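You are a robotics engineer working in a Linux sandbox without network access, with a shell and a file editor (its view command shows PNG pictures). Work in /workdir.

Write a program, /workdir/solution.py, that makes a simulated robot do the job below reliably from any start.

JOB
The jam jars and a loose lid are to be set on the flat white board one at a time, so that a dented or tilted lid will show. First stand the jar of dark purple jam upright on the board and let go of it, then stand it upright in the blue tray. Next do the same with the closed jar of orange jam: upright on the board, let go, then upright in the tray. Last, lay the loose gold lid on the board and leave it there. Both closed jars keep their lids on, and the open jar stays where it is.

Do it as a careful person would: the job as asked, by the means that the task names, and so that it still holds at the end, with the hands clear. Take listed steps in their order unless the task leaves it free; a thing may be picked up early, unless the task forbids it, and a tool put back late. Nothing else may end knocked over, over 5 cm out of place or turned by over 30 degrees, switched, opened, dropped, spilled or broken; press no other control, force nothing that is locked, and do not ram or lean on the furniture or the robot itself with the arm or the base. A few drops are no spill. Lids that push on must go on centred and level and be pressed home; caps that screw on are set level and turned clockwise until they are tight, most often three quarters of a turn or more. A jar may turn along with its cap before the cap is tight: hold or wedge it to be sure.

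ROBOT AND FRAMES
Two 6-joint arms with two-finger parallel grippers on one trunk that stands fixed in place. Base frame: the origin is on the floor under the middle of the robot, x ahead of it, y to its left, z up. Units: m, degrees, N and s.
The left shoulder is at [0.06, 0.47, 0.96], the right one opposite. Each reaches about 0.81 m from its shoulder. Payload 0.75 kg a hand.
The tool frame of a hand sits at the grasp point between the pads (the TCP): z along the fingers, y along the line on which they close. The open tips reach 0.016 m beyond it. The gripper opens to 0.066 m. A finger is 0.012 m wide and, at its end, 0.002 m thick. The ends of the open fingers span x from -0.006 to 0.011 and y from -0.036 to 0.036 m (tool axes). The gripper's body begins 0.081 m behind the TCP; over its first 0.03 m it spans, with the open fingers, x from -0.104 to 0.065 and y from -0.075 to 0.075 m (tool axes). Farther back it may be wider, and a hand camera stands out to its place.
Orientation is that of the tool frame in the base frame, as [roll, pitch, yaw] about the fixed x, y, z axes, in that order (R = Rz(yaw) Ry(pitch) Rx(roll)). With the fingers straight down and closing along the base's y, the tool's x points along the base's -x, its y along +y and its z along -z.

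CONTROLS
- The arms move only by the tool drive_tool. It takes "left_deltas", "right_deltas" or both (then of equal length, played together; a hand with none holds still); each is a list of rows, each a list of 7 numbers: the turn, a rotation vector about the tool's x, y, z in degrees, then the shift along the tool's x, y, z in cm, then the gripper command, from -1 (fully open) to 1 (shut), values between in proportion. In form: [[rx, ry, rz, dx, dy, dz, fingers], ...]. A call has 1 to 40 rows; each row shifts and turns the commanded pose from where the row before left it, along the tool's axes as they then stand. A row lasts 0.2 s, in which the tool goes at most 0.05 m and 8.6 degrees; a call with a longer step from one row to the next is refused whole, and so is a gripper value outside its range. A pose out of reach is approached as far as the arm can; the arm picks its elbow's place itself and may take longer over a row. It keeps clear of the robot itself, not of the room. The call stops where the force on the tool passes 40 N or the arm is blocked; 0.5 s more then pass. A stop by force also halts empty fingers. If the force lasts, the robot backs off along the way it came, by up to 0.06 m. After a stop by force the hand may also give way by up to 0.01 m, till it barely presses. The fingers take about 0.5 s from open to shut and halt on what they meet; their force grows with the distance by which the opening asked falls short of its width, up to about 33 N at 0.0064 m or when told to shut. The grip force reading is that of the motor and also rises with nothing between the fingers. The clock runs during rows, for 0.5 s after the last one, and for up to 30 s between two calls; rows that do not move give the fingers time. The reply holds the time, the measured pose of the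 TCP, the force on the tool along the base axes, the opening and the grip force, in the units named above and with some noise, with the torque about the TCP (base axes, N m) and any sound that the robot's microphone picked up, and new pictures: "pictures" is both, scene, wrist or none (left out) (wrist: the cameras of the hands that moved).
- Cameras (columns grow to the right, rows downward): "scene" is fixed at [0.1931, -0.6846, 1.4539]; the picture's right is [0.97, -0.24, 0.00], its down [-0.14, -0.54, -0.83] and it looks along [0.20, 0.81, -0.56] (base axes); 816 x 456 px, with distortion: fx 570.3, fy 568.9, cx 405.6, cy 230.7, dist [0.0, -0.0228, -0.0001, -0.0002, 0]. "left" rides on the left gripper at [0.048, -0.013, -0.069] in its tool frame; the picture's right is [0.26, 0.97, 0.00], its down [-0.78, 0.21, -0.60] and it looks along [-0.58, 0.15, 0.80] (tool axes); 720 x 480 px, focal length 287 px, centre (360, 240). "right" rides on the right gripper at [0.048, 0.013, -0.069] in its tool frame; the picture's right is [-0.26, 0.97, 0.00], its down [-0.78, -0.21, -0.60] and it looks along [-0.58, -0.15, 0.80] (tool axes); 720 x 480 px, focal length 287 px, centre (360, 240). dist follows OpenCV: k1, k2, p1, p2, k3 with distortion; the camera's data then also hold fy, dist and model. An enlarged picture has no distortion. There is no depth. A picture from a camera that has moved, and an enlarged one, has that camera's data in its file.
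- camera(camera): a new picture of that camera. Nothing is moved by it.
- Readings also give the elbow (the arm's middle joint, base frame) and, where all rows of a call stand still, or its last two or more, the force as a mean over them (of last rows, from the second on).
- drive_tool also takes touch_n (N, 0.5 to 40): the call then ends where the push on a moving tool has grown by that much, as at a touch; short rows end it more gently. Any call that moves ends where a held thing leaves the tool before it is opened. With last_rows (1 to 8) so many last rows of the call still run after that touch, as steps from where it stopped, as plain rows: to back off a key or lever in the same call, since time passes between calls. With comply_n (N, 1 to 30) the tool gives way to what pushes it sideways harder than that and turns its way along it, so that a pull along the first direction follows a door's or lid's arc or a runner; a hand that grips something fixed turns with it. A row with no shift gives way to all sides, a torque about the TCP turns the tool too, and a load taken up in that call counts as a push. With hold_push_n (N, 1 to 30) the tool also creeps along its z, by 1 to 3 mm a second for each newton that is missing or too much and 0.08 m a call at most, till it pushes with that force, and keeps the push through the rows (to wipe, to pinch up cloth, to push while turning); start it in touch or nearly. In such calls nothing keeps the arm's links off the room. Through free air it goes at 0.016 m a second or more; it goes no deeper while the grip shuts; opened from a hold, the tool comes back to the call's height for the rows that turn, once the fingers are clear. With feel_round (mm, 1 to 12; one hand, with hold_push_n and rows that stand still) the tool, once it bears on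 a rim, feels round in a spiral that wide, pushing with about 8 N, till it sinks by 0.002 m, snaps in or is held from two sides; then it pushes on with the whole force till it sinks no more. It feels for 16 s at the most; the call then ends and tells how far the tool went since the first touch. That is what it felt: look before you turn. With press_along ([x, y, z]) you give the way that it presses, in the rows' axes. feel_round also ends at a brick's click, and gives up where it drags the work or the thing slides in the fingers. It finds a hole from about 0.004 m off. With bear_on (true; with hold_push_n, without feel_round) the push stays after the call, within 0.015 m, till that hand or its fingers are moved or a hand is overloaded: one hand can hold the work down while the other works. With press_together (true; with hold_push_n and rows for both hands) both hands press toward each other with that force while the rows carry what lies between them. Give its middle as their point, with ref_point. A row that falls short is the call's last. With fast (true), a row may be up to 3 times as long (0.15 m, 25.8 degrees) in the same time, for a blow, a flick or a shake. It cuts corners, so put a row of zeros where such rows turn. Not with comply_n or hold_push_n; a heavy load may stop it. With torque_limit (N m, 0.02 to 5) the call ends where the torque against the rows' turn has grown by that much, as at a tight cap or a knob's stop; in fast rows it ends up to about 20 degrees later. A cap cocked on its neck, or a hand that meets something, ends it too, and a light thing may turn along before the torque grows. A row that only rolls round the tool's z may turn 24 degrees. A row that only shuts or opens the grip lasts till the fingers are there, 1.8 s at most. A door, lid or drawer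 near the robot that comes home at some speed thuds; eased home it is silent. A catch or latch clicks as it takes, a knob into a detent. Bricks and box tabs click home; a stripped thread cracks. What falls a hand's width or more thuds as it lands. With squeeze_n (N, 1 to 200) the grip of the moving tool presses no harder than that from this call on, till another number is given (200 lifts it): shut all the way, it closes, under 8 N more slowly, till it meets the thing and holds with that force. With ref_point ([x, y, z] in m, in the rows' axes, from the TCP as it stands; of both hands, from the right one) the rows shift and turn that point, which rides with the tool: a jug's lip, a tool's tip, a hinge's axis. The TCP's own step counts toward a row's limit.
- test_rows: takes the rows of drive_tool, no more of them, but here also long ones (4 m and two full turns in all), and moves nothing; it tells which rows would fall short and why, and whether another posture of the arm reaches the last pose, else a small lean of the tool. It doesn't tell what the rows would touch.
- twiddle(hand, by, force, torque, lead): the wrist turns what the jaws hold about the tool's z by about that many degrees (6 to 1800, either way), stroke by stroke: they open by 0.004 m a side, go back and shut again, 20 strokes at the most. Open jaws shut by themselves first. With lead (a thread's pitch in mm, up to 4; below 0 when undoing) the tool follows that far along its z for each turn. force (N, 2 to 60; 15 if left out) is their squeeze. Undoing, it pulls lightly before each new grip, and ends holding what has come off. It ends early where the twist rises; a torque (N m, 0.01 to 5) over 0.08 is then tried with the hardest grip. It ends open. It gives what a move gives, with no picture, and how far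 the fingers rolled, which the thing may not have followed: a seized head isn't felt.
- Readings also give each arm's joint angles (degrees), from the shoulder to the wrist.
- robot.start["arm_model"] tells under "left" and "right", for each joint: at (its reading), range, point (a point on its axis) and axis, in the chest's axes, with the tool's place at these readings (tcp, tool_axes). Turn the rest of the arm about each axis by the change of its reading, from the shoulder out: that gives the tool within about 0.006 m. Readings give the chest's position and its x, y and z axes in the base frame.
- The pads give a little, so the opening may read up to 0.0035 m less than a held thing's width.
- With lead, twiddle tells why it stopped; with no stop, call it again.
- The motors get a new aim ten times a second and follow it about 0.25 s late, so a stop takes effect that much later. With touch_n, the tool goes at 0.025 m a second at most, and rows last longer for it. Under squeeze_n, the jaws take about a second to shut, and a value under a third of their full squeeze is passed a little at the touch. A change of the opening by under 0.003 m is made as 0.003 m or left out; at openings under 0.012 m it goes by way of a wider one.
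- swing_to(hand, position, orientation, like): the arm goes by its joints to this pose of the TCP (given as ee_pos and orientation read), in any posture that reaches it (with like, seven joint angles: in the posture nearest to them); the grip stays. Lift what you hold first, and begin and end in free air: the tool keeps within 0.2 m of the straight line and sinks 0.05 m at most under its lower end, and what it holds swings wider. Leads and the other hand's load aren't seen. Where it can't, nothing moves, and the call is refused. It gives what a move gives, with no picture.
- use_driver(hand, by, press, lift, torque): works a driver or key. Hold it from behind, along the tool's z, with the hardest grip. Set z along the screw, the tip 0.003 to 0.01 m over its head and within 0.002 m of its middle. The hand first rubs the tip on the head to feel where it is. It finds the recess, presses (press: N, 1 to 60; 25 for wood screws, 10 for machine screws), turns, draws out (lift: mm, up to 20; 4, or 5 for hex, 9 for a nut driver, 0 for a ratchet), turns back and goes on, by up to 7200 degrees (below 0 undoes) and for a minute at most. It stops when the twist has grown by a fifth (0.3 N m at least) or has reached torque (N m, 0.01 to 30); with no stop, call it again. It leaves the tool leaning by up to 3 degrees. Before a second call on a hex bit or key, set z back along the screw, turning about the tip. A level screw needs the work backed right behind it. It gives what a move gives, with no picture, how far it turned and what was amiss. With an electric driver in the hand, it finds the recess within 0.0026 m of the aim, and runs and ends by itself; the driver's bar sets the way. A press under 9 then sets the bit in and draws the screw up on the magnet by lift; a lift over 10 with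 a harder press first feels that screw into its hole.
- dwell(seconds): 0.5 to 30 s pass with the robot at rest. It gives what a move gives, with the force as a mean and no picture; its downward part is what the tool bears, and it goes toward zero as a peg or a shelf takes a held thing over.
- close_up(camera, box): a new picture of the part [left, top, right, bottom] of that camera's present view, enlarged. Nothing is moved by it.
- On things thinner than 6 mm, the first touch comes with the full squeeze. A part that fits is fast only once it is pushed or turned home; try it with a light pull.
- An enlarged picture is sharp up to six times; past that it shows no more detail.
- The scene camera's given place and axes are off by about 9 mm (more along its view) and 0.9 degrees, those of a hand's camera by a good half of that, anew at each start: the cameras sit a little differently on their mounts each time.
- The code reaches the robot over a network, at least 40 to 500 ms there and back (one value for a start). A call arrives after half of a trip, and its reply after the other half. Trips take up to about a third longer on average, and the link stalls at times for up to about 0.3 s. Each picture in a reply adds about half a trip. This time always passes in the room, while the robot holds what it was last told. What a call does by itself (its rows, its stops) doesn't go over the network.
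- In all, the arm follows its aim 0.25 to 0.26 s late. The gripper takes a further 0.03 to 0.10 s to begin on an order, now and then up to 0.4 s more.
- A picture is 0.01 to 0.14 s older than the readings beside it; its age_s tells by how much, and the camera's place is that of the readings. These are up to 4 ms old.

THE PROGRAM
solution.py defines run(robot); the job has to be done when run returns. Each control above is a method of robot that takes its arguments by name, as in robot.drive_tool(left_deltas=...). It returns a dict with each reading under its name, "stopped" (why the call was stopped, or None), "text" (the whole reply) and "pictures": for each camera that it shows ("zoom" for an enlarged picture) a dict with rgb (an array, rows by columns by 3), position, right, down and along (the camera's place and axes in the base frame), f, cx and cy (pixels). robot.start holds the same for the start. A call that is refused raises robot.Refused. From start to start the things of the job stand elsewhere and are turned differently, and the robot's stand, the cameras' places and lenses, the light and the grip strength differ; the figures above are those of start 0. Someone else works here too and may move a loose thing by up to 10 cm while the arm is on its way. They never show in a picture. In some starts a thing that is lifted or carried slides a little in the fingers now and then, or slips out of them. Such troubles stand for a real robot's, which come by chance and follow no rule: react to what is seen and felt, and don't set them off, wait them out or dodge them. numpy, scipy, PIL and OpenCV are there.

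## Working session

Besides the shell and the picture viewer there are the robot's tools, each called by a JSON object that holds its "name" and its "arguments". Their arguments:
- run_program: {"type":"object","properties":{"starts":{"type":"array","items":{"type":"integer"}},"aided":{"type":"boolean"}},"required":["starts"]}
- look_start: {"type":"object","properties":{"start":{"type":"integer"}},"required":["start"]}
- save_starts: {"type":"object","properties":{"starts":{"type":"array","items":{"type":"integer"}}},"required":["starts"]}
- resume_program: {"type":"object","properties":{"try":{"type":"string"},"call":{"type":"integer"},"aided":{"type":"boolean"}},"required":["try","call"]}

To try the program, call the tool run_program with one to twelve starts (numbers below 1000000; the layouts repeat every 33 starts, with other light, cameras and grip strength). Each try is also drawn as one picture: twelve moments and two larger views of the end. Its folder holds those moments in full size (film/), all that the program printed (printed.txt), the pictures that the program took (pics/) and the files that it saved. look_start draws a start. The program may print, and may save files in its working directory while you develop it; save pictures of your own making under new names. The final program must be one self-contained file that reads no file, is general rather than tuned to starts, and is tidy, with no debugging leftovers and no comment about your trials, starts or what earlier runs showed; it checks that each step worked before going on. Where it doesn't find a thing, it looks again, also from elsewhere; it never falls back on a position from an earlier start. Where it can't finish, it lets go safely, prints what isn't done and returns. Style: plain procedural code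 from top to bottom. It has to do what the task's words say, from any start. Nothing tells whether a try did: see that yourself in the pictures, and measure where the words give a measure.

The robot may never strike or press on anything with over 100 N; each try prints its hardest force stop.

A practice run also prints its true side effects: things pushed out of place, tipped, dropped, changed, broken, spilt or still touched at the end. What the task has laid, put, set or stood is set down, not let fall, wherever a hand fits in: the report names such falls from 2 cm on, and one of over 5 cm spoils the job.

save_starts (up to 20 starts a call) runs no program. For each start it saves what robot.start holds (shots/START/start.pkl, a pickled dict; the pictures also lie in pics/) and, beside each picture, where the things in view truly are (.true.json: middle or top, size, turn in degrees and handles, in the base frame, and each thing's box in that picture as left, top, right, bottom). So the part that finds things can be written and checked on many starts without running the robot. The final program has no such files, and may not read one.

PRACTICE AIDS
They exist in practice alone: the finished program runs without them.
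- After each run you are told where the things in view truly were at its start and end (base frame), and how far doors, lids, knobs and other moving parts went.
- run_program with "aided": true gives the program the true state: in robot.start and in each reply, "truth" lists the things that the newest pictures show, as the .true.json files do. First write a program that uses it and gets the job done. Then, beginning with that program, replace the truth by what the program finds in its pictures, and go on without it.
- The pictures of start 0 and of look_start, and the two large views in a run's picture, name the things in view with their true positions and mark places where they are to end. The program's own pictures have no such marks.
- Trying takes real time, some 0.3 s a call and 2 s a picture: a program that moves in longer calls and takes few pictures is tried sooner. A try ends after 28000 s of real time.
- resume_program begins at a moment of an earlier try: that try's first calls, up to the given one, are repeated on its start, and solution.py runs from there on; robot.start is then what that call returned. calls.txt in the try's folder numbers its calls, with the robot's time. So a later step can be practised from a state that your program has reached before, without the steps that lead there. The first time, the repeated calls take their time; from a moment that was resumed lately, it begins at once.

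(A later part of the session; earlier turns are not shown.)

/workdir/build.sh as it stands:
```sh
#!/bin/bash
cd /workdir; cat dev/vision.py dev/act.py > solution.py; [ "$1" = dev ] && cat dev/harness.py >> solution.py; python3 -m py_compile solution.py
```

```bash
cd /workdir; ./build.sh; python3 dev/lint.py; wc solution.py; sed -n 1,520p solution.py
```

```text
unused top ['run']
undefined top d0
undefined top r0
undefined top d1
undefined top r1
 1625 10814 83501 solution.py
"""Stands the purple and then the orange jar on the board and in the tray, and lays the loose lid on the board.

Everything is found with the two hand cameras. The jars are wider than the jaws, so they are held by their lids.
One hand works while the other watches the goal. Lengths are in metres and angles in radians, in the base frame.
"""
import cv2
import numpy as np
from scipy.ndimage import map_coordinates, maximum_filter1d
from scipy.optimize import least_squares, minimize
from scipy.spatial.distance import cdist
from scipy.spatial.transform import Rotation

# Sizes of the things and of the fingers. A jar or the loose lid is placed by the middle of its lid.
COUNTER_Z = 0.839
LID_RADIUS, LID_HEIGHT = 0.0305, 0.014
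JAR_RADIUS, JAR_LID_Z = 0.036, 0.100
BOARD_SIZE = np.array([0.144, 0.083, 0.016])
TRAY_SIZE = np.array([0.200, 0.260, 0.040])
FINGER_TIP = np.array([[13.8, 45.4, -8.8], [9.1, 33.4, 16.2], [-1.0, 33.1, 15.6], [-9.9, 35.5, -9.4]]) / 1000
OPEN_GAP = 0.066
NEAR = 0.135  # a lid within this range of a camera is about to be between the fingers
UP = np.array([0.0, 0.0, 1.0])


# ---- Pictures ----

def turn(vector):
    return Rotation.from_rotvec(vector).as_matrix()


def tool_pose(reading, hand):
    axes = Rotation.from_euler("xyz", reading[hand + "_orientation"], degrees=True).as_matrix()
    return np.array(reading[hand + "_ee_pos"], float), axes


def make_view(picture, reading, hand, mount):
    """A picture, white-balanced on its pale surfaces, with the poses of its camera and hand."""
    rgb = picture["rgb"].astype(np.float32)
    pixels = rgb[: rgb.shape[0] // 2 : 3, ::3].reshape(-1, 3)
    pale = pixels[(pixels.max(1) < 250) & (pixels.min(1) > 0.5 * pixels.max(1))]
    if len(pale) < 50:
        pale = pixels
    white = np.median(pale[pale.sum(1) >= np.percentile(pale.sum(1), 60)], axis=0) + 1
    tcp, tool = tool_pose(reading, hand)
    u, _, vt = np.linalg.svd(np.array([picture["right"], picture["down"], picture["along"]], float))
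    return {"colour": rgb / white, "position": np.array(picture["position"]) + tool @ mount, "axes": u @ vt,
            "f": picture["f"], "centre": np.array([picture["cx"], picture["cy"]]),
            "tcp": tcp, "tool": tool, "gap": reading[hand + "_finger_gap"]}


def project(view, points):
    local = (points - view["position"]) @ view["axes"].T
    return view["f"] * local[..., :2] / np.maximum(local[..., 2:], 0.005) + view["centre"]


def rays(view, pixels):
    flat = (np.asarray(pixels, float) - view["centre"]) / view["f"]
    return np.concatenate([flat, np.ones(flat.shape[:-1] + (1,))], axis=-1) @ view["axes"]


def on_level(view, pixels, z):
    """Where the rays through pixels meet a level plane."""
    direction = rays(view, pixels)
    return view["position"] + direction * (z - view["position"][2]) / np.minimum(direction[..., 2:], -0.02)


def sample(image, pixels):
    return map_coordinates(image, [pixels[..., 1] - 0.5, pixels[..., 0] - 0.5], order=1, mode="nearest")


def finger_outlines(view):
    """Pixels of both fingertips' outlines: along one edge, across the end and back along the other edge."""
    tip = FINGER_TIP + [0, (view["gap"] - OPEN_GAP) / 2, 0]
    return [project(view, view["tcp"] + (tip * [1, side, 1]) @ view["tool"].T) for side in (-1, 1)]


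def free_pixels(view, margin=4):
    """Where the picture shows the room, and not the fingers or its own border."""
    free = np.zeros(view["colour"].shape[:2], np.uint8)
    free[2:-2, 2:-2] = 1
    for a2, a, b, b2 in finger_outlines(view):
        outline = np.int32([a + 12 * (a2 - a), a, b, b + 12 * (b2 - b)])
        cv2.fillPoly(free, [outline], 0)
        cv2.polylines(free, [outline], True, 0, 2 * margin)
    return free


def hue_saturation_value(view, blur=0.9):
    smooth = cv2.GaussianBlur(view["colour"], (0, 0), blur)
    r, g, b = smooth[..., 0], smooth[..., 1], smooth[..., 2]
    value = smooth.max(2)
    return np.degrees(np.arctan2(np.sqrt(3) * (g - b), 2 * r - g - b)), (value - smooth.min(2)) / (value + 0.04), value


def colour_masks(view):
    hue, saturation, value = hue_saturation_value(view)
    free = free_pixels(view, 1) > 0
    masks = {"gold": (hue > 33) & (hue < 62) & (saturation > 0.33),
             "orange": (hue > 5) & (hue <= 33) & (saturation > 0.42),
             "blue": (hue > -160) & (hue < -125) & (saturation > 0.35),
             "purple": (hue > -125) & (hue < -20) & (saturation > 0.12) & (value < 0.6)}
    return {name: (mask & free).astype(np.uint8) for name, mask in masks.items()}


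def goldness(view, near):
    """How much each pixel looks like a gold lid, from 0 to 1. A near lid's top may mirror grey, and is filled in."""
    hue, saturation, _ = hue_saturation_value(view, 1.5 if near else 0.9)
    gold = np.interp(hue, (29, 37, 60, 75), (0, 1, 1, 0)) * np.interp(saturation, (0.14, 0.42), (0, 1))
    return cv2.morphologyEx(gold, cv2.MORPH_CLOSE, np.ones((25, 1))) if near else gold


def edge_samples(corners, counts):
    """Points along a polyline, and their unit normals that point away from its middle."""
    points, normals = [], []
    for a, b, count in zip(corners[:-1], corners[1:], counts):
        normal = np.array([b[1] - a[1], a[0] - b[0]]) / (np.linalg.norm(b - a) + 1e-9)
        normal *= np.sign(normal @ ((a + b) / 2 - corners.mean(0)))
        points.append(a + np.linspace(0.12, 0.88, count)[:, None] * (b - a))
        normals.append(np.tile(normal, (count, 1)))
    return np.concatenate(points), np.concatenate(normals)


def calibrate_mount(views):
    """Shift of a camera on its mount (tool axes), from where its own fingertips show; and the share of them seen."""
    view = views[0]
    bright = np.max([v["colour"].mean(2) for v in views], axis=0)
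    bright = cv2.GaussianBlur(bright, (0, 0), 1.0)

    def outline(shift):
        shifted = dict(view, position=view["position"] + view["tool"] @ shift)
        parts = [edge_samples(corners, (12, 12, 12)) for corners in finger_outlines(shifted)]
        return np.concatenate([p[0] for p in parts]), np.concatenate([p[1] for p in parts])

    grid = np.mgrid[-48:49:2, -48:49:2].reshape(2, -1).T[:, None]
    logarithm = np.log(cv2.GaussianBlur(bright, (0, 0), 1.5) + 0.05)
    best = (-np.inf, None, None)
    for depth in np.arange(-0.014, 0.0141, 0.002):
        shift = depth * view["tool"].T @ view["axes"][2]
        points, normals = outline(shift)
        step = sample(logarithm, points + grid + 3 * normals) - sample(logarithm, points + grid - 3 * normals)
        score = np.clip(step, -0.5, 0.8).mean(1)
        if score.max() > best[0]:
            best = (score.max(), shift, points + grid[score.argmax()])
    shift = least_squares(lambda s: (outline(s)[0] - best[2]).ravel(), best[1], x_scale=1e-3).x
    for reach in (5, 3, 2):
        points, normals = outline(shift)
        offsets = np.arange(-reach, reach + 0.1, 0.25)
        line = points[:, None] + offsets[:, None] * normals[:, None]
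        rise = sample(bright, line + normals[:, None] / 2) - sample(bright, line - normals[:, None] / 2)
        weight = np.maximum(rise - 0.6 * rise.max(1, keepdims=True), 0) + 1e-9
        found = points + normals * ((weight @ offsets) / weight.sum(1))[:, None]
        clear = rise.max(1) > 0.02
        fit = least_squares(lambda s: np.r_[clear * np.sum((outline(s)[0] - found) * normals, 1), s], shift,
                            x_scale=1e-3, loss="cauchy", f_scale=0.7)
        shift = fit.x
    return shift, np.mean(clear & (np.abs(fit.fun[:-3]) < 2.0))


# ---- Finding things in a picture ----

def in_work_area(place):
    return 0.2 < place[0] < 0.85 and abs(place[1]) < 0.5


def ring(radius, z, count=40):
    angle = np.arange(count) * 2 * np.pi / count
    return np.stack([radius * np.cos(angle), radius * np.sin(angle), np.full(count, z)], 1)


def rectangle(size, z, radius=0.0):
    """Corners of a level rectangle about the origin, in order round it; with a radius they are rounded."""
    signs = np.array([[1, 1], [-1, 1], [-1, -1], [1, -1]])
    corners = signs * (np.asarray(size[:2]) / 2 - radius)
    if radius:
        corners = (corners[:, None] + ring(radius, 0, 12)[:, :2]).reshape(-1, 2)
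    return np.c_[corners, np.full(len(corners), z)]


LID_SHAPE = np.r_[ring(0.0294, -0.007), ring(0.0294, 0.0063), ring(0.0287, 0.007)]
TRAY_SHAPE = np.r_[rectangle(TRAY_SIZE, TRAY_SIZE[2], 0.012), rectangle(TRAY_SIZE - 0.008, 0.0, 0.012)]
POSE_SCALE = (0.001, 0.001, 0.01, 0.001, 0.01, 0.01)

# A closed jar as a stack of cones: depth under the lid's middle and radius at both ends, and what shows there.
GOLD, LID_TOP, JAM, GLASS = 1, 2, 3, 4
JAR_PARTS = ((-0.0071, 0.027, -0.007, 0.027, LID_TOP), (-0.007, 0.0294, 0.007, 0.0294, GOLD),
             (0.007, 0.026, 0.016, 0.026, GLASS), (0.016, 0.025, 0.024, 0.031, JAM),
             (0.024, 0.031, 0.04, 0.0345, JAM), (0.04, 0.036, 0.088, 0.036, GLASS),
             (0.088, 0.034, 0.098, 0.033, JAM))
JAR_RINGS = np.array([np.r_[ring(r0, -d0, 20), ring(r1, -d1, 20)] for d0, r0, d1, r1, _ in JAR_PARTS])


def beyond_outline(pixels, shape_pixels):
    """How far pixels lie outside the convex outline of a projected shape (below 0: inside)."""
    hull = shape_pixels[cv2.convexHull(shape_pixels.astype(np.float32), returnPoints=False)[:, 0]]
    side = np.roll(hull, -1, 0) - hull
    normal = np.c_[side[:, 1], -side[:, 0]] / (np.linalg.norm(side, axis=1, keepdims=True) + 1e-9)
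    return (pixels @ normal.T - np.sum(normal * hull, 1)).max(1)


def blob_outlines(view, mask, least_area, trim=3):
    """For each patch of a mask: its area and those points of its border that no finger hides."""
    mask = cv2.morphologyEx(mask, cv2.MORPH_OPEN, cv2.getStructuringElement(cv2.MORPH_ELLIPSE, (trim, trim)))
    free = free_pixels(view)
    for contour in cv2.findContours(mask, cv2.RETR_EXTERNAL, cv2.CHAIN_APPROX_NONE)[0]:
        border = contour[:, 0]
        border = border[free[border[:, 1], border[:, 0]] > 0]
        if cv2.contourArea(contour) >= least_area and len(border) >= 20:
            yield contour[:, 0] + 0.5, border[:: 1 + len(border) // 150] + 0.5


def lid_guesses(view, golds, free):
    """Range, pixel and place, best first, of level lids that would cover a gold patch with little gold round it."""
    circle = ring(0.0294, 0, 16)
    found = []
    for distance in 0.055 * 1.1 ** np.arange(29):
        gold, stride = golds[distance < NEAR], max(2, int(view["f"] * LID_RADIUS / distance / 7))
        pixels = np.argwhere((gold * free)[::stride, ::stride] > 0.5)[:, ::-1] * stride + 0.5
        sight = rays(view, pixels)
        centres = view["position"] + distance * sight / np.linalg.norm(sight, axis=1, keepdims=True)
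        likely = (np.abs(centres[:, 2] - COUNTER_Z - 0.1) < 0.15) & (centres[:, 0] > 0.15)
        pixels, centres, sight = pixels[likely, None], centres[likely], sight[likely]
        rim = centres[:, None] + circle + np.sign(sight @ circle.T)[..., None] * UP * LID_HEIGHT / 2
        spokes = project(view, rim) - pixels
        inner, outer = (pixels + share * spokes for share in (0.8, 1.2))
        shown = sample(free, inner) * sample(free, outer)
        contrast = (sample(gold, inner) + sample(gold, pixels + 0.4 * spokes)) / 2 - sample(gold, outer)
        score = np.mean(shown * contrast + 0.35 * (1 - shown), axis=1)
        guesses = np.c_[score + 0.3 * (distance < NEAR), np.full(len(score), distance), pixels[:, 0], centres]
        found.append(guesses[score > 0.5])
    found = np.concatenate(found)
    return found[np.argsort(-found[:, 0]), 1:]


def fit_lid(view, gold, free, centre):
    """Fits a lid's outline to the edge of the gold: its middle, its axis, and how much of the outline is borne out."""
    def shape(x):
        return project(view, LID_SHAPE @ turn([x[3], x[4], 0]).T + x[:3])

    x = np.r_[centre, 0, 0]
    for reach in (0.1, 0.05, 0.025):
        hull = cv2.convexHull(shape(x).astype(np.float32))[:, 0]
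        hull, size = np.r_[hull, hull[:1]], np.ptp(hull, axis=0).max()
        length = np.r_[0, np.cumsum(np.linalg.norm(np.diff(hull, axis=0), axis=1))]
        points = np.stack([np.interp(np.arange(72) / 72 * length[-1], length, hull[:, k]) for k in (0, 1)], 1)
        tangent = np.roll(points, -1, 0) - np.roll(points, 1, 0)
        normals = tangent[:, ::-1] * [1, -1] / (np.linalg.norm(tangent, axis=1, keepdims=True) + 1e-9)
        offsets = np.linspace(-1, 1, 41) * max(reach * size, 2.5)
        lines = points[:, None] + offsets[:, None] * normals[:, None]
        step = sum(sample(gold, lines - width * normals[:, None]) - sample(gold, lines + width * normals[:, None])
                   for width in (0.7, 1.5, 1.5 + size / 60)) / 3
        best = (step - 0.15 * np.linspace(-1, 1, 41) ** 2).argmax(1)
        border = lines[np.arange(72), best]
        between_fingers = abs((x[:3] - view["tcp"]) @ view["tool"][:, 1]) < 0.007
        shown = (sample(free, points) * sample(free, border) > 0.5) | between_fingers
        used = shown & (step[np.arange(72), best] > 0.25)
        if used.sum() < 20:
            return None
        fit = least_squares(lambda x: np.r_[beyond_outline(border[used], shape(x)) + 0.5, x[3:] / 0.05], x, max_nfev=15,
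                            x_scale=[1e-3] * 3 + [0.03] * 2, loss="cauchy", f_scale=0.5 + reach * size / 8)
        x = fit.x
    good = np.sum(np.abs(fit.fun[:-2]) < 1.3 + size / 100)
    axis, sight = turn([x[3], x[4], 0]) @ UP, x[:3] - view["position"]
    # A lid seen from below at the same angle has nearly the same outline.
    twin = axis - 2 * sight * (axis @ sight) / (sight @ sight)
    return {"centre": x[:3], "axis": axis if axis[2] > twin[2] else twin, "fit": good / shown.sum(), "seen": good / 72}


def filled(view, points):
    """The pixels that a convex shape covers."""
    mask = np.zeros(view["colour"].shape[:2], np.uint8)
    hull = cv2.convexHull(np.clip(project(view, points), -3000, 3000).astype(np.float32))
    cv2.fillConvexPoly(mask, np.int32(hull), 1)
    return (mask & free_pixels(view)) > 0


def jam_colour(view, masks, lid_centre):
    """Which jam shows in the jar under a lid, if any."""
    body = np.r_[ring(JAR_RADIUS - 0.003, -JAR_LID_Z + 0.005), ring(JAR_RADIUS - 0.003, -0.02)] + lid_centre
    region = filled(view, body) & ~filled(view, LID_SHAPE * 1.08 + lid_centre)
    if region.sum() < 60:
        return None
    orange, purple = masks["orange"][region].mean(), masks["purple"][region].mean()
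    if orange > 0.15 and orange > 2 * purple:
        return "orange"
    return "purple" if purple > 0.06 and purple > 2 * orange else None


def find_lids(view):
    """All gold lids in a view; 'kind' is purple or orange for a lid on a jar, loose for a low one, else None."""
    golds = {near: goldness(view, near) for near in (False, True)}
    free, masks, lids = free_pixels(view, 3).astype(np.float32), colour_masks(view), []
    guesses = lid_guesses(view, golds, free)
    for _ in range(10):
        if not len(guesses):
            break
        near, centre = guesses[0, 0] < NEAR, guesses[0, 3:]
        lid = fit_lid(view, golds[near], free, centre)
        if lid and lid["fit"] > 0.68 and lid["seen"] > 0.45 and -0.04 < lid["centre"][2] - COUNTER_Z < 0.25:
            lid["kind"] = "loose" if lid["centre"][2] < COUNTER_Z + 0.055 else jam_colour(view, masks, lid["centre"])
            lids.append(lid)
            centre, alike = lid["centre"], True
        else:
            alike = ((guesses[:, 0] < NEAR) == near) & (np.abs(np.log(guesses[:, 0] / guesses[0, 0])) < 0.25)
        covered = beyond_outline(guesses[:, 1:3], project(view, LID_SHAPE + centre)) < 1
        guesses = guesses[1:][~(covered & alike)[1:]]
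    return lids


def jar_axes(axis):
    """Axes whose z is a jar's own, from its base to its lid."""
    across = np.cross(axis, [0.31, 0.57, 0.76])
    across /= np.linalg.norm(across)
    return np.c_[across, np.cross(axis, across), axis]


def jar_evidence(view, name, known):
    """For each kind of surface of a jar, how much each pixel speaks for it; the known things count for nothing."""
    hue, saturation, _ = hue_saturation_value(view)
    gold, blue = goldness(view, False), colour_masks(view)["blue"]
    if name == "orange":
        jam = np.interp(hue, (0, 8, 29, 37), (0, 1, 1, 0)) * np.interp(saturation, (0.25, 0.5), (0, 1))
    else:
        dark = np.interp(cv2.blur(view["colour"][..., 1], (3, 3)), (0.4, 0.65), (1, 0))
        jam = dark * (1 - gold) * (1 - blue) * ((hue < 10) | (saturation < 0.3))
    free = free_pixels(view, 2)
    for points in known:
        free[filled(view, points)] = 0
    layers = [0 * gold, gold - 0.45, 0.7 * gold - 0.15, 0.5 * jam - 0.2, 0.25 * jam - 0.25 * blue - 0.02]
    return np.float32(np.stack([*layers, 1 + 0 * gold], 2) * free[..., None])


def jar_match(view, evidence, scale, centre, axis):
    """Paints a jar into a view, far parts first; for each kind of surface gives its evidence and its area in view."""
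    pixels = project(view, JAR_RINGS @ jar_axes(axis).T + centre) * scale
    low, high = (np.clip(bound(pixels, (0, 1)), 0, evidence.shape[1::-1]).astype(int) for bound in (np.min, np.max))
    patch = evidence[low[1]:high[1] + 1, low[0]:high[0] + 1]
    canvas = np.zeros(patch.shape[:2], np.uint8)
    depth = (centre - view["position"]) @ axis
    order = sorted(range(len(JAR_PARTS)), key=lambda k: -max(JAR_PARTS[k][0] - depth, depth - JAR_PARTS[k][2]))
    for k in order if canvas.size else ():
        hull = cv2.convexHull(np.float32(np.clip(pixels[k] - low - 0.5, -2000, 2000)))
        cv2.fillConvexPoly(canvas, np.int32(hull * 16), JAR_PARTS[k][4], shift=4)
    shown = np.take_along_axis(patch, canvas[..., None], 2)[..., 0]
    return [np.bincount(canvas.ravel(), weights.ravel(), 5) / scale ** 2 for weights in (shown, patch[..., 5])]


def foot_depth(axis):
    """How far below its lid's middle a jar's lowest point is."""
    return -(JAR_RINGS @ jar_axes(axis)[2]).min()


def fit_jar(view, evidence, centre, axis):
    """Fits a jar that stands, leans or lies: its lid's middle and axis, or None if the view does not bear it out."""
    sight = centre - view["position"]
    width = 2 * LID_RADIUS * view["f"] / np.linalg.norm(sight)
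    scale = min(1.0, 90 / width)
    evidence = cv2.resize(evidence, None, fx=scale, fy=scale)
    steps = jar_axes(sight / np.linalg.norm(sight)) * [0.004, 0.004, 0.05 * np.linalg.norm(sight)]

    def pose(x):
        return centre + steps @ x[:3], turn(jar_axes(axis)[:, :2] @ x[3:] * 0.2) @ axis

    def misfit(x):
        place, direction = pose(x)
        hovering = max(abs(place[2] - foot_depth(direction) - COUNTER_Z - 0.006) - 0.008, 0)
        return (hovering / 0.08) ** 2 - jar_match(view, evidence, scale, place, direction)[0].sum() / width ** 2

    x = np.zeros(5)
    for size in (1.0, -0.5):
        simplex = x + size * np.eye(6, 5)
        x = minimize(misfit, x, method="Nelder-Mead", options={"initial_simplex": simplex, "maxfev": 180}).x
    centre, axis = pose(x)
    width = 2 * LID_RADIUS * view["f"] / np.linalg.norm(centre - view["position"])
    sums, areas = np.array(jar_match(view, evidence, scale, centre, axis)) / width ** 2
    if areas[GOLD] + areas[LID_TOP] < 0.17 or sums[GOLD] < 0.22 * areas[GOLD] or sums[LID_TOP] < 0 or sums[JAM] < -0.01:
        return None
    return {"centre": centre, "axis": axis, "score": sums.sum(), "jam": sums[JAM] + max(sums[GLASS], 0)}


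def find_jar(view, evidence):
    """Looks for a jar in any resting pose, starting from each patch of gold."""
    gold = cv2.morphologyEx(np.uint8(evidence[..., GOLD] > 0.1), cv2.MORPH_OPEN, np.ones((3, 3)))
    _, _, boxes, middles = cv2.connectedComponentsWithStats(gold)
    axes = [turn(UP * heading) @ turn([0, lean, 0]) @ UP
            for lean in np.radians([15, 40, 65, 90, 110]) for heading in np.radians(np.arange(0, 360, 20))]
    patches = [k for k in 1 + np.argsort(-boxes[1:, cv2.CC_STAT_AREA]) if boxes[k, cv2.CC_STAT_AREA] > 60
               and in_work_area(on_level(view, middles[k], COUNTER_Z + 0.06))]
    half, jars = cv2.resize(evidence, None, fx=0.5, fy=0.5), []
    for k in patches[:6]:
        guesses = [(on_level(view, middles[k] + 0.5, COUNTER_Z + foot_depth(axis)), axis) for axis in axes]
        scores = [jar_match(view, half, 0.5, *guess)[0].sum() for guess in guesses]
        jars += [fit_jar(view, evidence, *guesses[j]) for j in np.argsort(scores)[-2:]]
    return max((jar for jar in jars if jar and jar["jam"] > 0.06), key=lambda jar: jar["score"], default=None)


def placed(shape, pose):
    """Points of a shape that stands on the counter at (x, y, heading), raised by pose[3] and tipped by pose[4:]."""
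    tip = turn([pose[4], pose[5], 0]) if len(pose) > 3 else np.eye(3)
    rise = pose[3] if len(pose) > 3 else 0
    return shape @ (tip @ turn(UP * pose[2])).T + [pose[0], pose[1], COUNTER_Z + rise]


def find_tray(view, slack):
    """Pose of the blue tray; slack says how far (m) the counter may lie off where the view expects it."""
    patches = list(blob_outlines(view, colour_masks(view)["blue"], 400))
    patches = [(c, b) for c, b in patches if 0.25 < on_level(view, c.mean(0), COUNTER_Z + 0.02)[0] < 1.0
               and abs(on_level(view, c.mean(0), COUNTER_Z + 0.02)[1]) < 0.6]
    if not patches:
        return None
    contour, border = (np.concatenate(part) for part in zip(*patches))
    border = border[beyond_outline(border, contour) > -2.5]
    if len(border) < 30:
        return None
    floor = on_level(view, contour, COUNTER_Z + 0.02)[:, :2]
    middle, _, angle = cv2.minAreaRect(floor.astype(np.float32))

    def misfit(pose):
        outside = beyond_outline(border, project(view, placed(TRAY_SHAPE, pose))) + 0.5
        return np.r_[np.where(outside > 0, 2 * outside, outside), np.array(pose[3:]) * [3, 0.8, 0.8] / slack]

    fits = []
    for heading in np.radians(angle + np.array([0, 90])):
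        pose = np.r_[middle, heading, 0, 0, 0]
        for softness in (8, 1):
            fit = least_squares(misfit, pose, x_scale=POSE_SCALE, loss="cauchy", f_scale=softness, max_nfev=25)
            pose = fit.x
        fits.append(fit)
    fit = min(fits, key=lambda f: f.cost)
    good = np.abs(fit.fun[:-3]) < 2.5
    inward = (on_level(view, border[good], COUNTER_Z + 0.02) - [*fit.x[:2], 0]) @ turn(UP * fit.x[2])
    half = TRAY_SIZE / 2
    sides = [np.sum((sign * inward[:, k] > half[k] - 0.035) & (np.abs(inward[:, 1 - k]) < half[1 - k] - 0.03))
             for k in (0, 1) for sign in (-1, 1)]
    if good.mean() < 0.65 or sorted(sides)[1] < 4:
        return None
    return {"pose": fit.x, "points": placed(rectangle(TRAY_SIZE, TRAY_SIZE[2]), fit.x), "whole": min(sides) >= 4}


def shade_and_cover(view):
    """Log brightness, where the view shows pale surfaces, and the picture's grain."""
    shade = np.log(view["colour"] + 0.03).mean(2)
    masks = colour_masks(view)
    dark = cv2.GaussianBlur(view["colour"].max(2), (0, 0), 1) < 0.3
    things = (dark | (masks["gold"] + masks["orange"] + masks["blue"] > 0)).astype(np.uint8)
    things = cv2.morphologyEx(things, cv2.MORPH_OPEN, np.ones((13, 13), np.uint8))
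    things = cv2.dilate(things, np.ones((5, 5), np.uint8))
    pale = free_pixels(view) * (1 - things)
    detail = cv2.GaussianBlur(shade, (0, 0), 1) - cv2.GaussianBlur(shade, (0, 0), 2.5)
    return shade, pale.astype(np.float32), np.percentile(np.abs(detail[pale > 0]), 50) if pale.any() else 1.0


def board_candidates(view, shade, pale, grain):
    """Poses at which a top view of the counter within reach best shows the board's four edges round a plain inside."""
    middle, width, cell = (0.42, 0.05), 0.68, 0.0015
    size = int(width / cell)
    half = np.round(BOARD_SIZE[:2] / 2 / cell).astype(int)
    taps = np.arange(-8, 9)
    kernel = sum(sign * taps * np.exp(-taps ** 2 / (2 * s * s)) / s ** 3 for sign, s in ((1, 1.0), (-1, 2.5))) * 0.9
    intrinsic = np.array([[view["f"], 0, view["centre"][0] - 0.5], [0, view["f"], view["centre"][1] - 0.5], [0, 0, 1]])
    found = []
    for heading in np.radians(np.arange(0, 180, 3)):
        axes = turn(UP * heading)
        origin = np.r_[middle, COUNTER_Z + BOARD_SIZE[2]] - (axes[:, 0] + axes[:, 1]) * cell * size / 2
        to_picture = intrinsic @ view["axes"] @ np.c_[axes[:, :2] * cell, origin - view["position"]]
        flags = cv2.WARP_INVERSE_MAP | cv2.INTER_LINEAR
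        top, shown = (cv2.warpPerspective(image, to_picture, (size, size), flags=flags) for image in (shade, pale))
        shown = cv2.erode(shown, np.ones((5, 5), np.uint8))
        sides, clutter = [], 0
        for k in (0, 1):
            order = slice(None, None, 1 - 2 * k)
            step = cv2.sepFilter2D(top, -1, *(kernel, np.ones(13) / 13)[order]) ** 2
            edge = step / (step + (1.2 * grain + 0.002) ** 2)
            clutter = clutter + cv2.blur(edge * shown + 0.35 * (1 - shown), tuple(int(n) for n in 2 * half - 14))
            line = cv2.blur(edge * shown + 0.4 * (1 - shown), (1, int(2 * half[1 - k] - 10))[order])
            line = cv2.dilate(line, np.ones((1, 5)[order], np.uint8))
            sides += [np.roll(line, sign * half[k], 1 - k) for sign in (-1, 1)]
        score = np.mean(sides, 0) + 0.5 * np.min(sides, 0) - 0.8 * clutter
        score = score[60:-60, 60:-60]
        row, column = np.unravel_index(score.argmax(), score.shape)
        found.append((score.max(), *(origin + axes @ [column + 60, row + 60, 0] * cell)[:2], heading))
    chosen = []
    for _, x, y, heading in sorted(found, reverse=True):
        if all(np.hypot(x - c[0], y - c[1]) > 0.012 or abs(np.sin(heading - c[2])) > 0.2 for c in chosen):
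            chosen.append(np.array([x, y, heading, 0, 0, 0]))
    return chosen[:3]


def fit_board(view, shade, pale, grain, pose, slack):
    """Fits the board's top face to the first edges met on the way out from its inside; gives each side's support."""
    along = np.linspace(0.06, 0.94, 60).reshape(5, 12, 1)

    def edges(x, z):
        corners = placed(rectangle(BOARD_SIZE, z), x)
        return project(view, corners[:, None, None] + along * (np.roll(corners, -1, 0) - corners)[:, None, None])

    for reach in (0.010, 0.005, 0.004):
        points = edges(pose, BOARD_SIZE[2])
        side = points[:, -1, -1] - points[:, 0, 0]
        normals = np.c_[side[:, 1], -side[:, 0]] / np.linalg.norm(side, axis=1, keepdims=True)
        normals *= np.sign(np.sum(normals * (points.mean((1, 2)) - points.mean((0, 1, 2))), 1, keepdims=True))
        span = max(3.0, reach * view["f"] / np.linalg.norm(view["position"] - [*pose[:2], COUNTER_Z]))
        offsets = np.arange(-span - 4, span + 4.1, 0.5)
        lines = points[:, :, :, None] + offsets[:, None] * normals[:, None, None, None]
        profile = sample(cv2.GaussianBlur(shade, (0, 0), 0.7), lines).mean(2)
        step = np.abs((profile[..., 10:-6] - profile[..., 6:-10]) - (profile[..., 16:] - profile[..., :-16]) / 4)
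        shown = sample(pale, lines[:, :, :, 4 : len(offsets) // 2 + 2]).min((2, 3)) > 0.5
        peak = step >= maximum_filter1d(step, 7, axis=2)
        peak &= (step > 2.2 * grain + 0.003) & (step > 0.12 * step.max(2, keepdims=True))
        peak[..., [0, -1]] = False
        used = peak.any(2) & shown
        found = points.mean(2) + offsets[8:-8][peak.argmax(2)][..., None] * normals[:, None]

        def misfit(x):
            top, bottom = (np.sum((found - edges(x, z).mean(2)) * normals[:, None], 2) for z in (BOARD_SIZE[2], 0))
            at_bottom = (bottom < top) & (np.abs(bottom) + 1 < np.abs(top))
            off_edge = np.where(at_bottom, np.hypot(bottom, 0.7), top) * used
            return np.r_[off_edge.ravel(), x[3:] * [0.7, 0.2, 0.2] / slack]

        fit = least_squares(misfit, pose, x_scale=POSE_SCALE, loss="cauchy", f_scale=0.7, max_nfev=25)
        pose = fit.x
```

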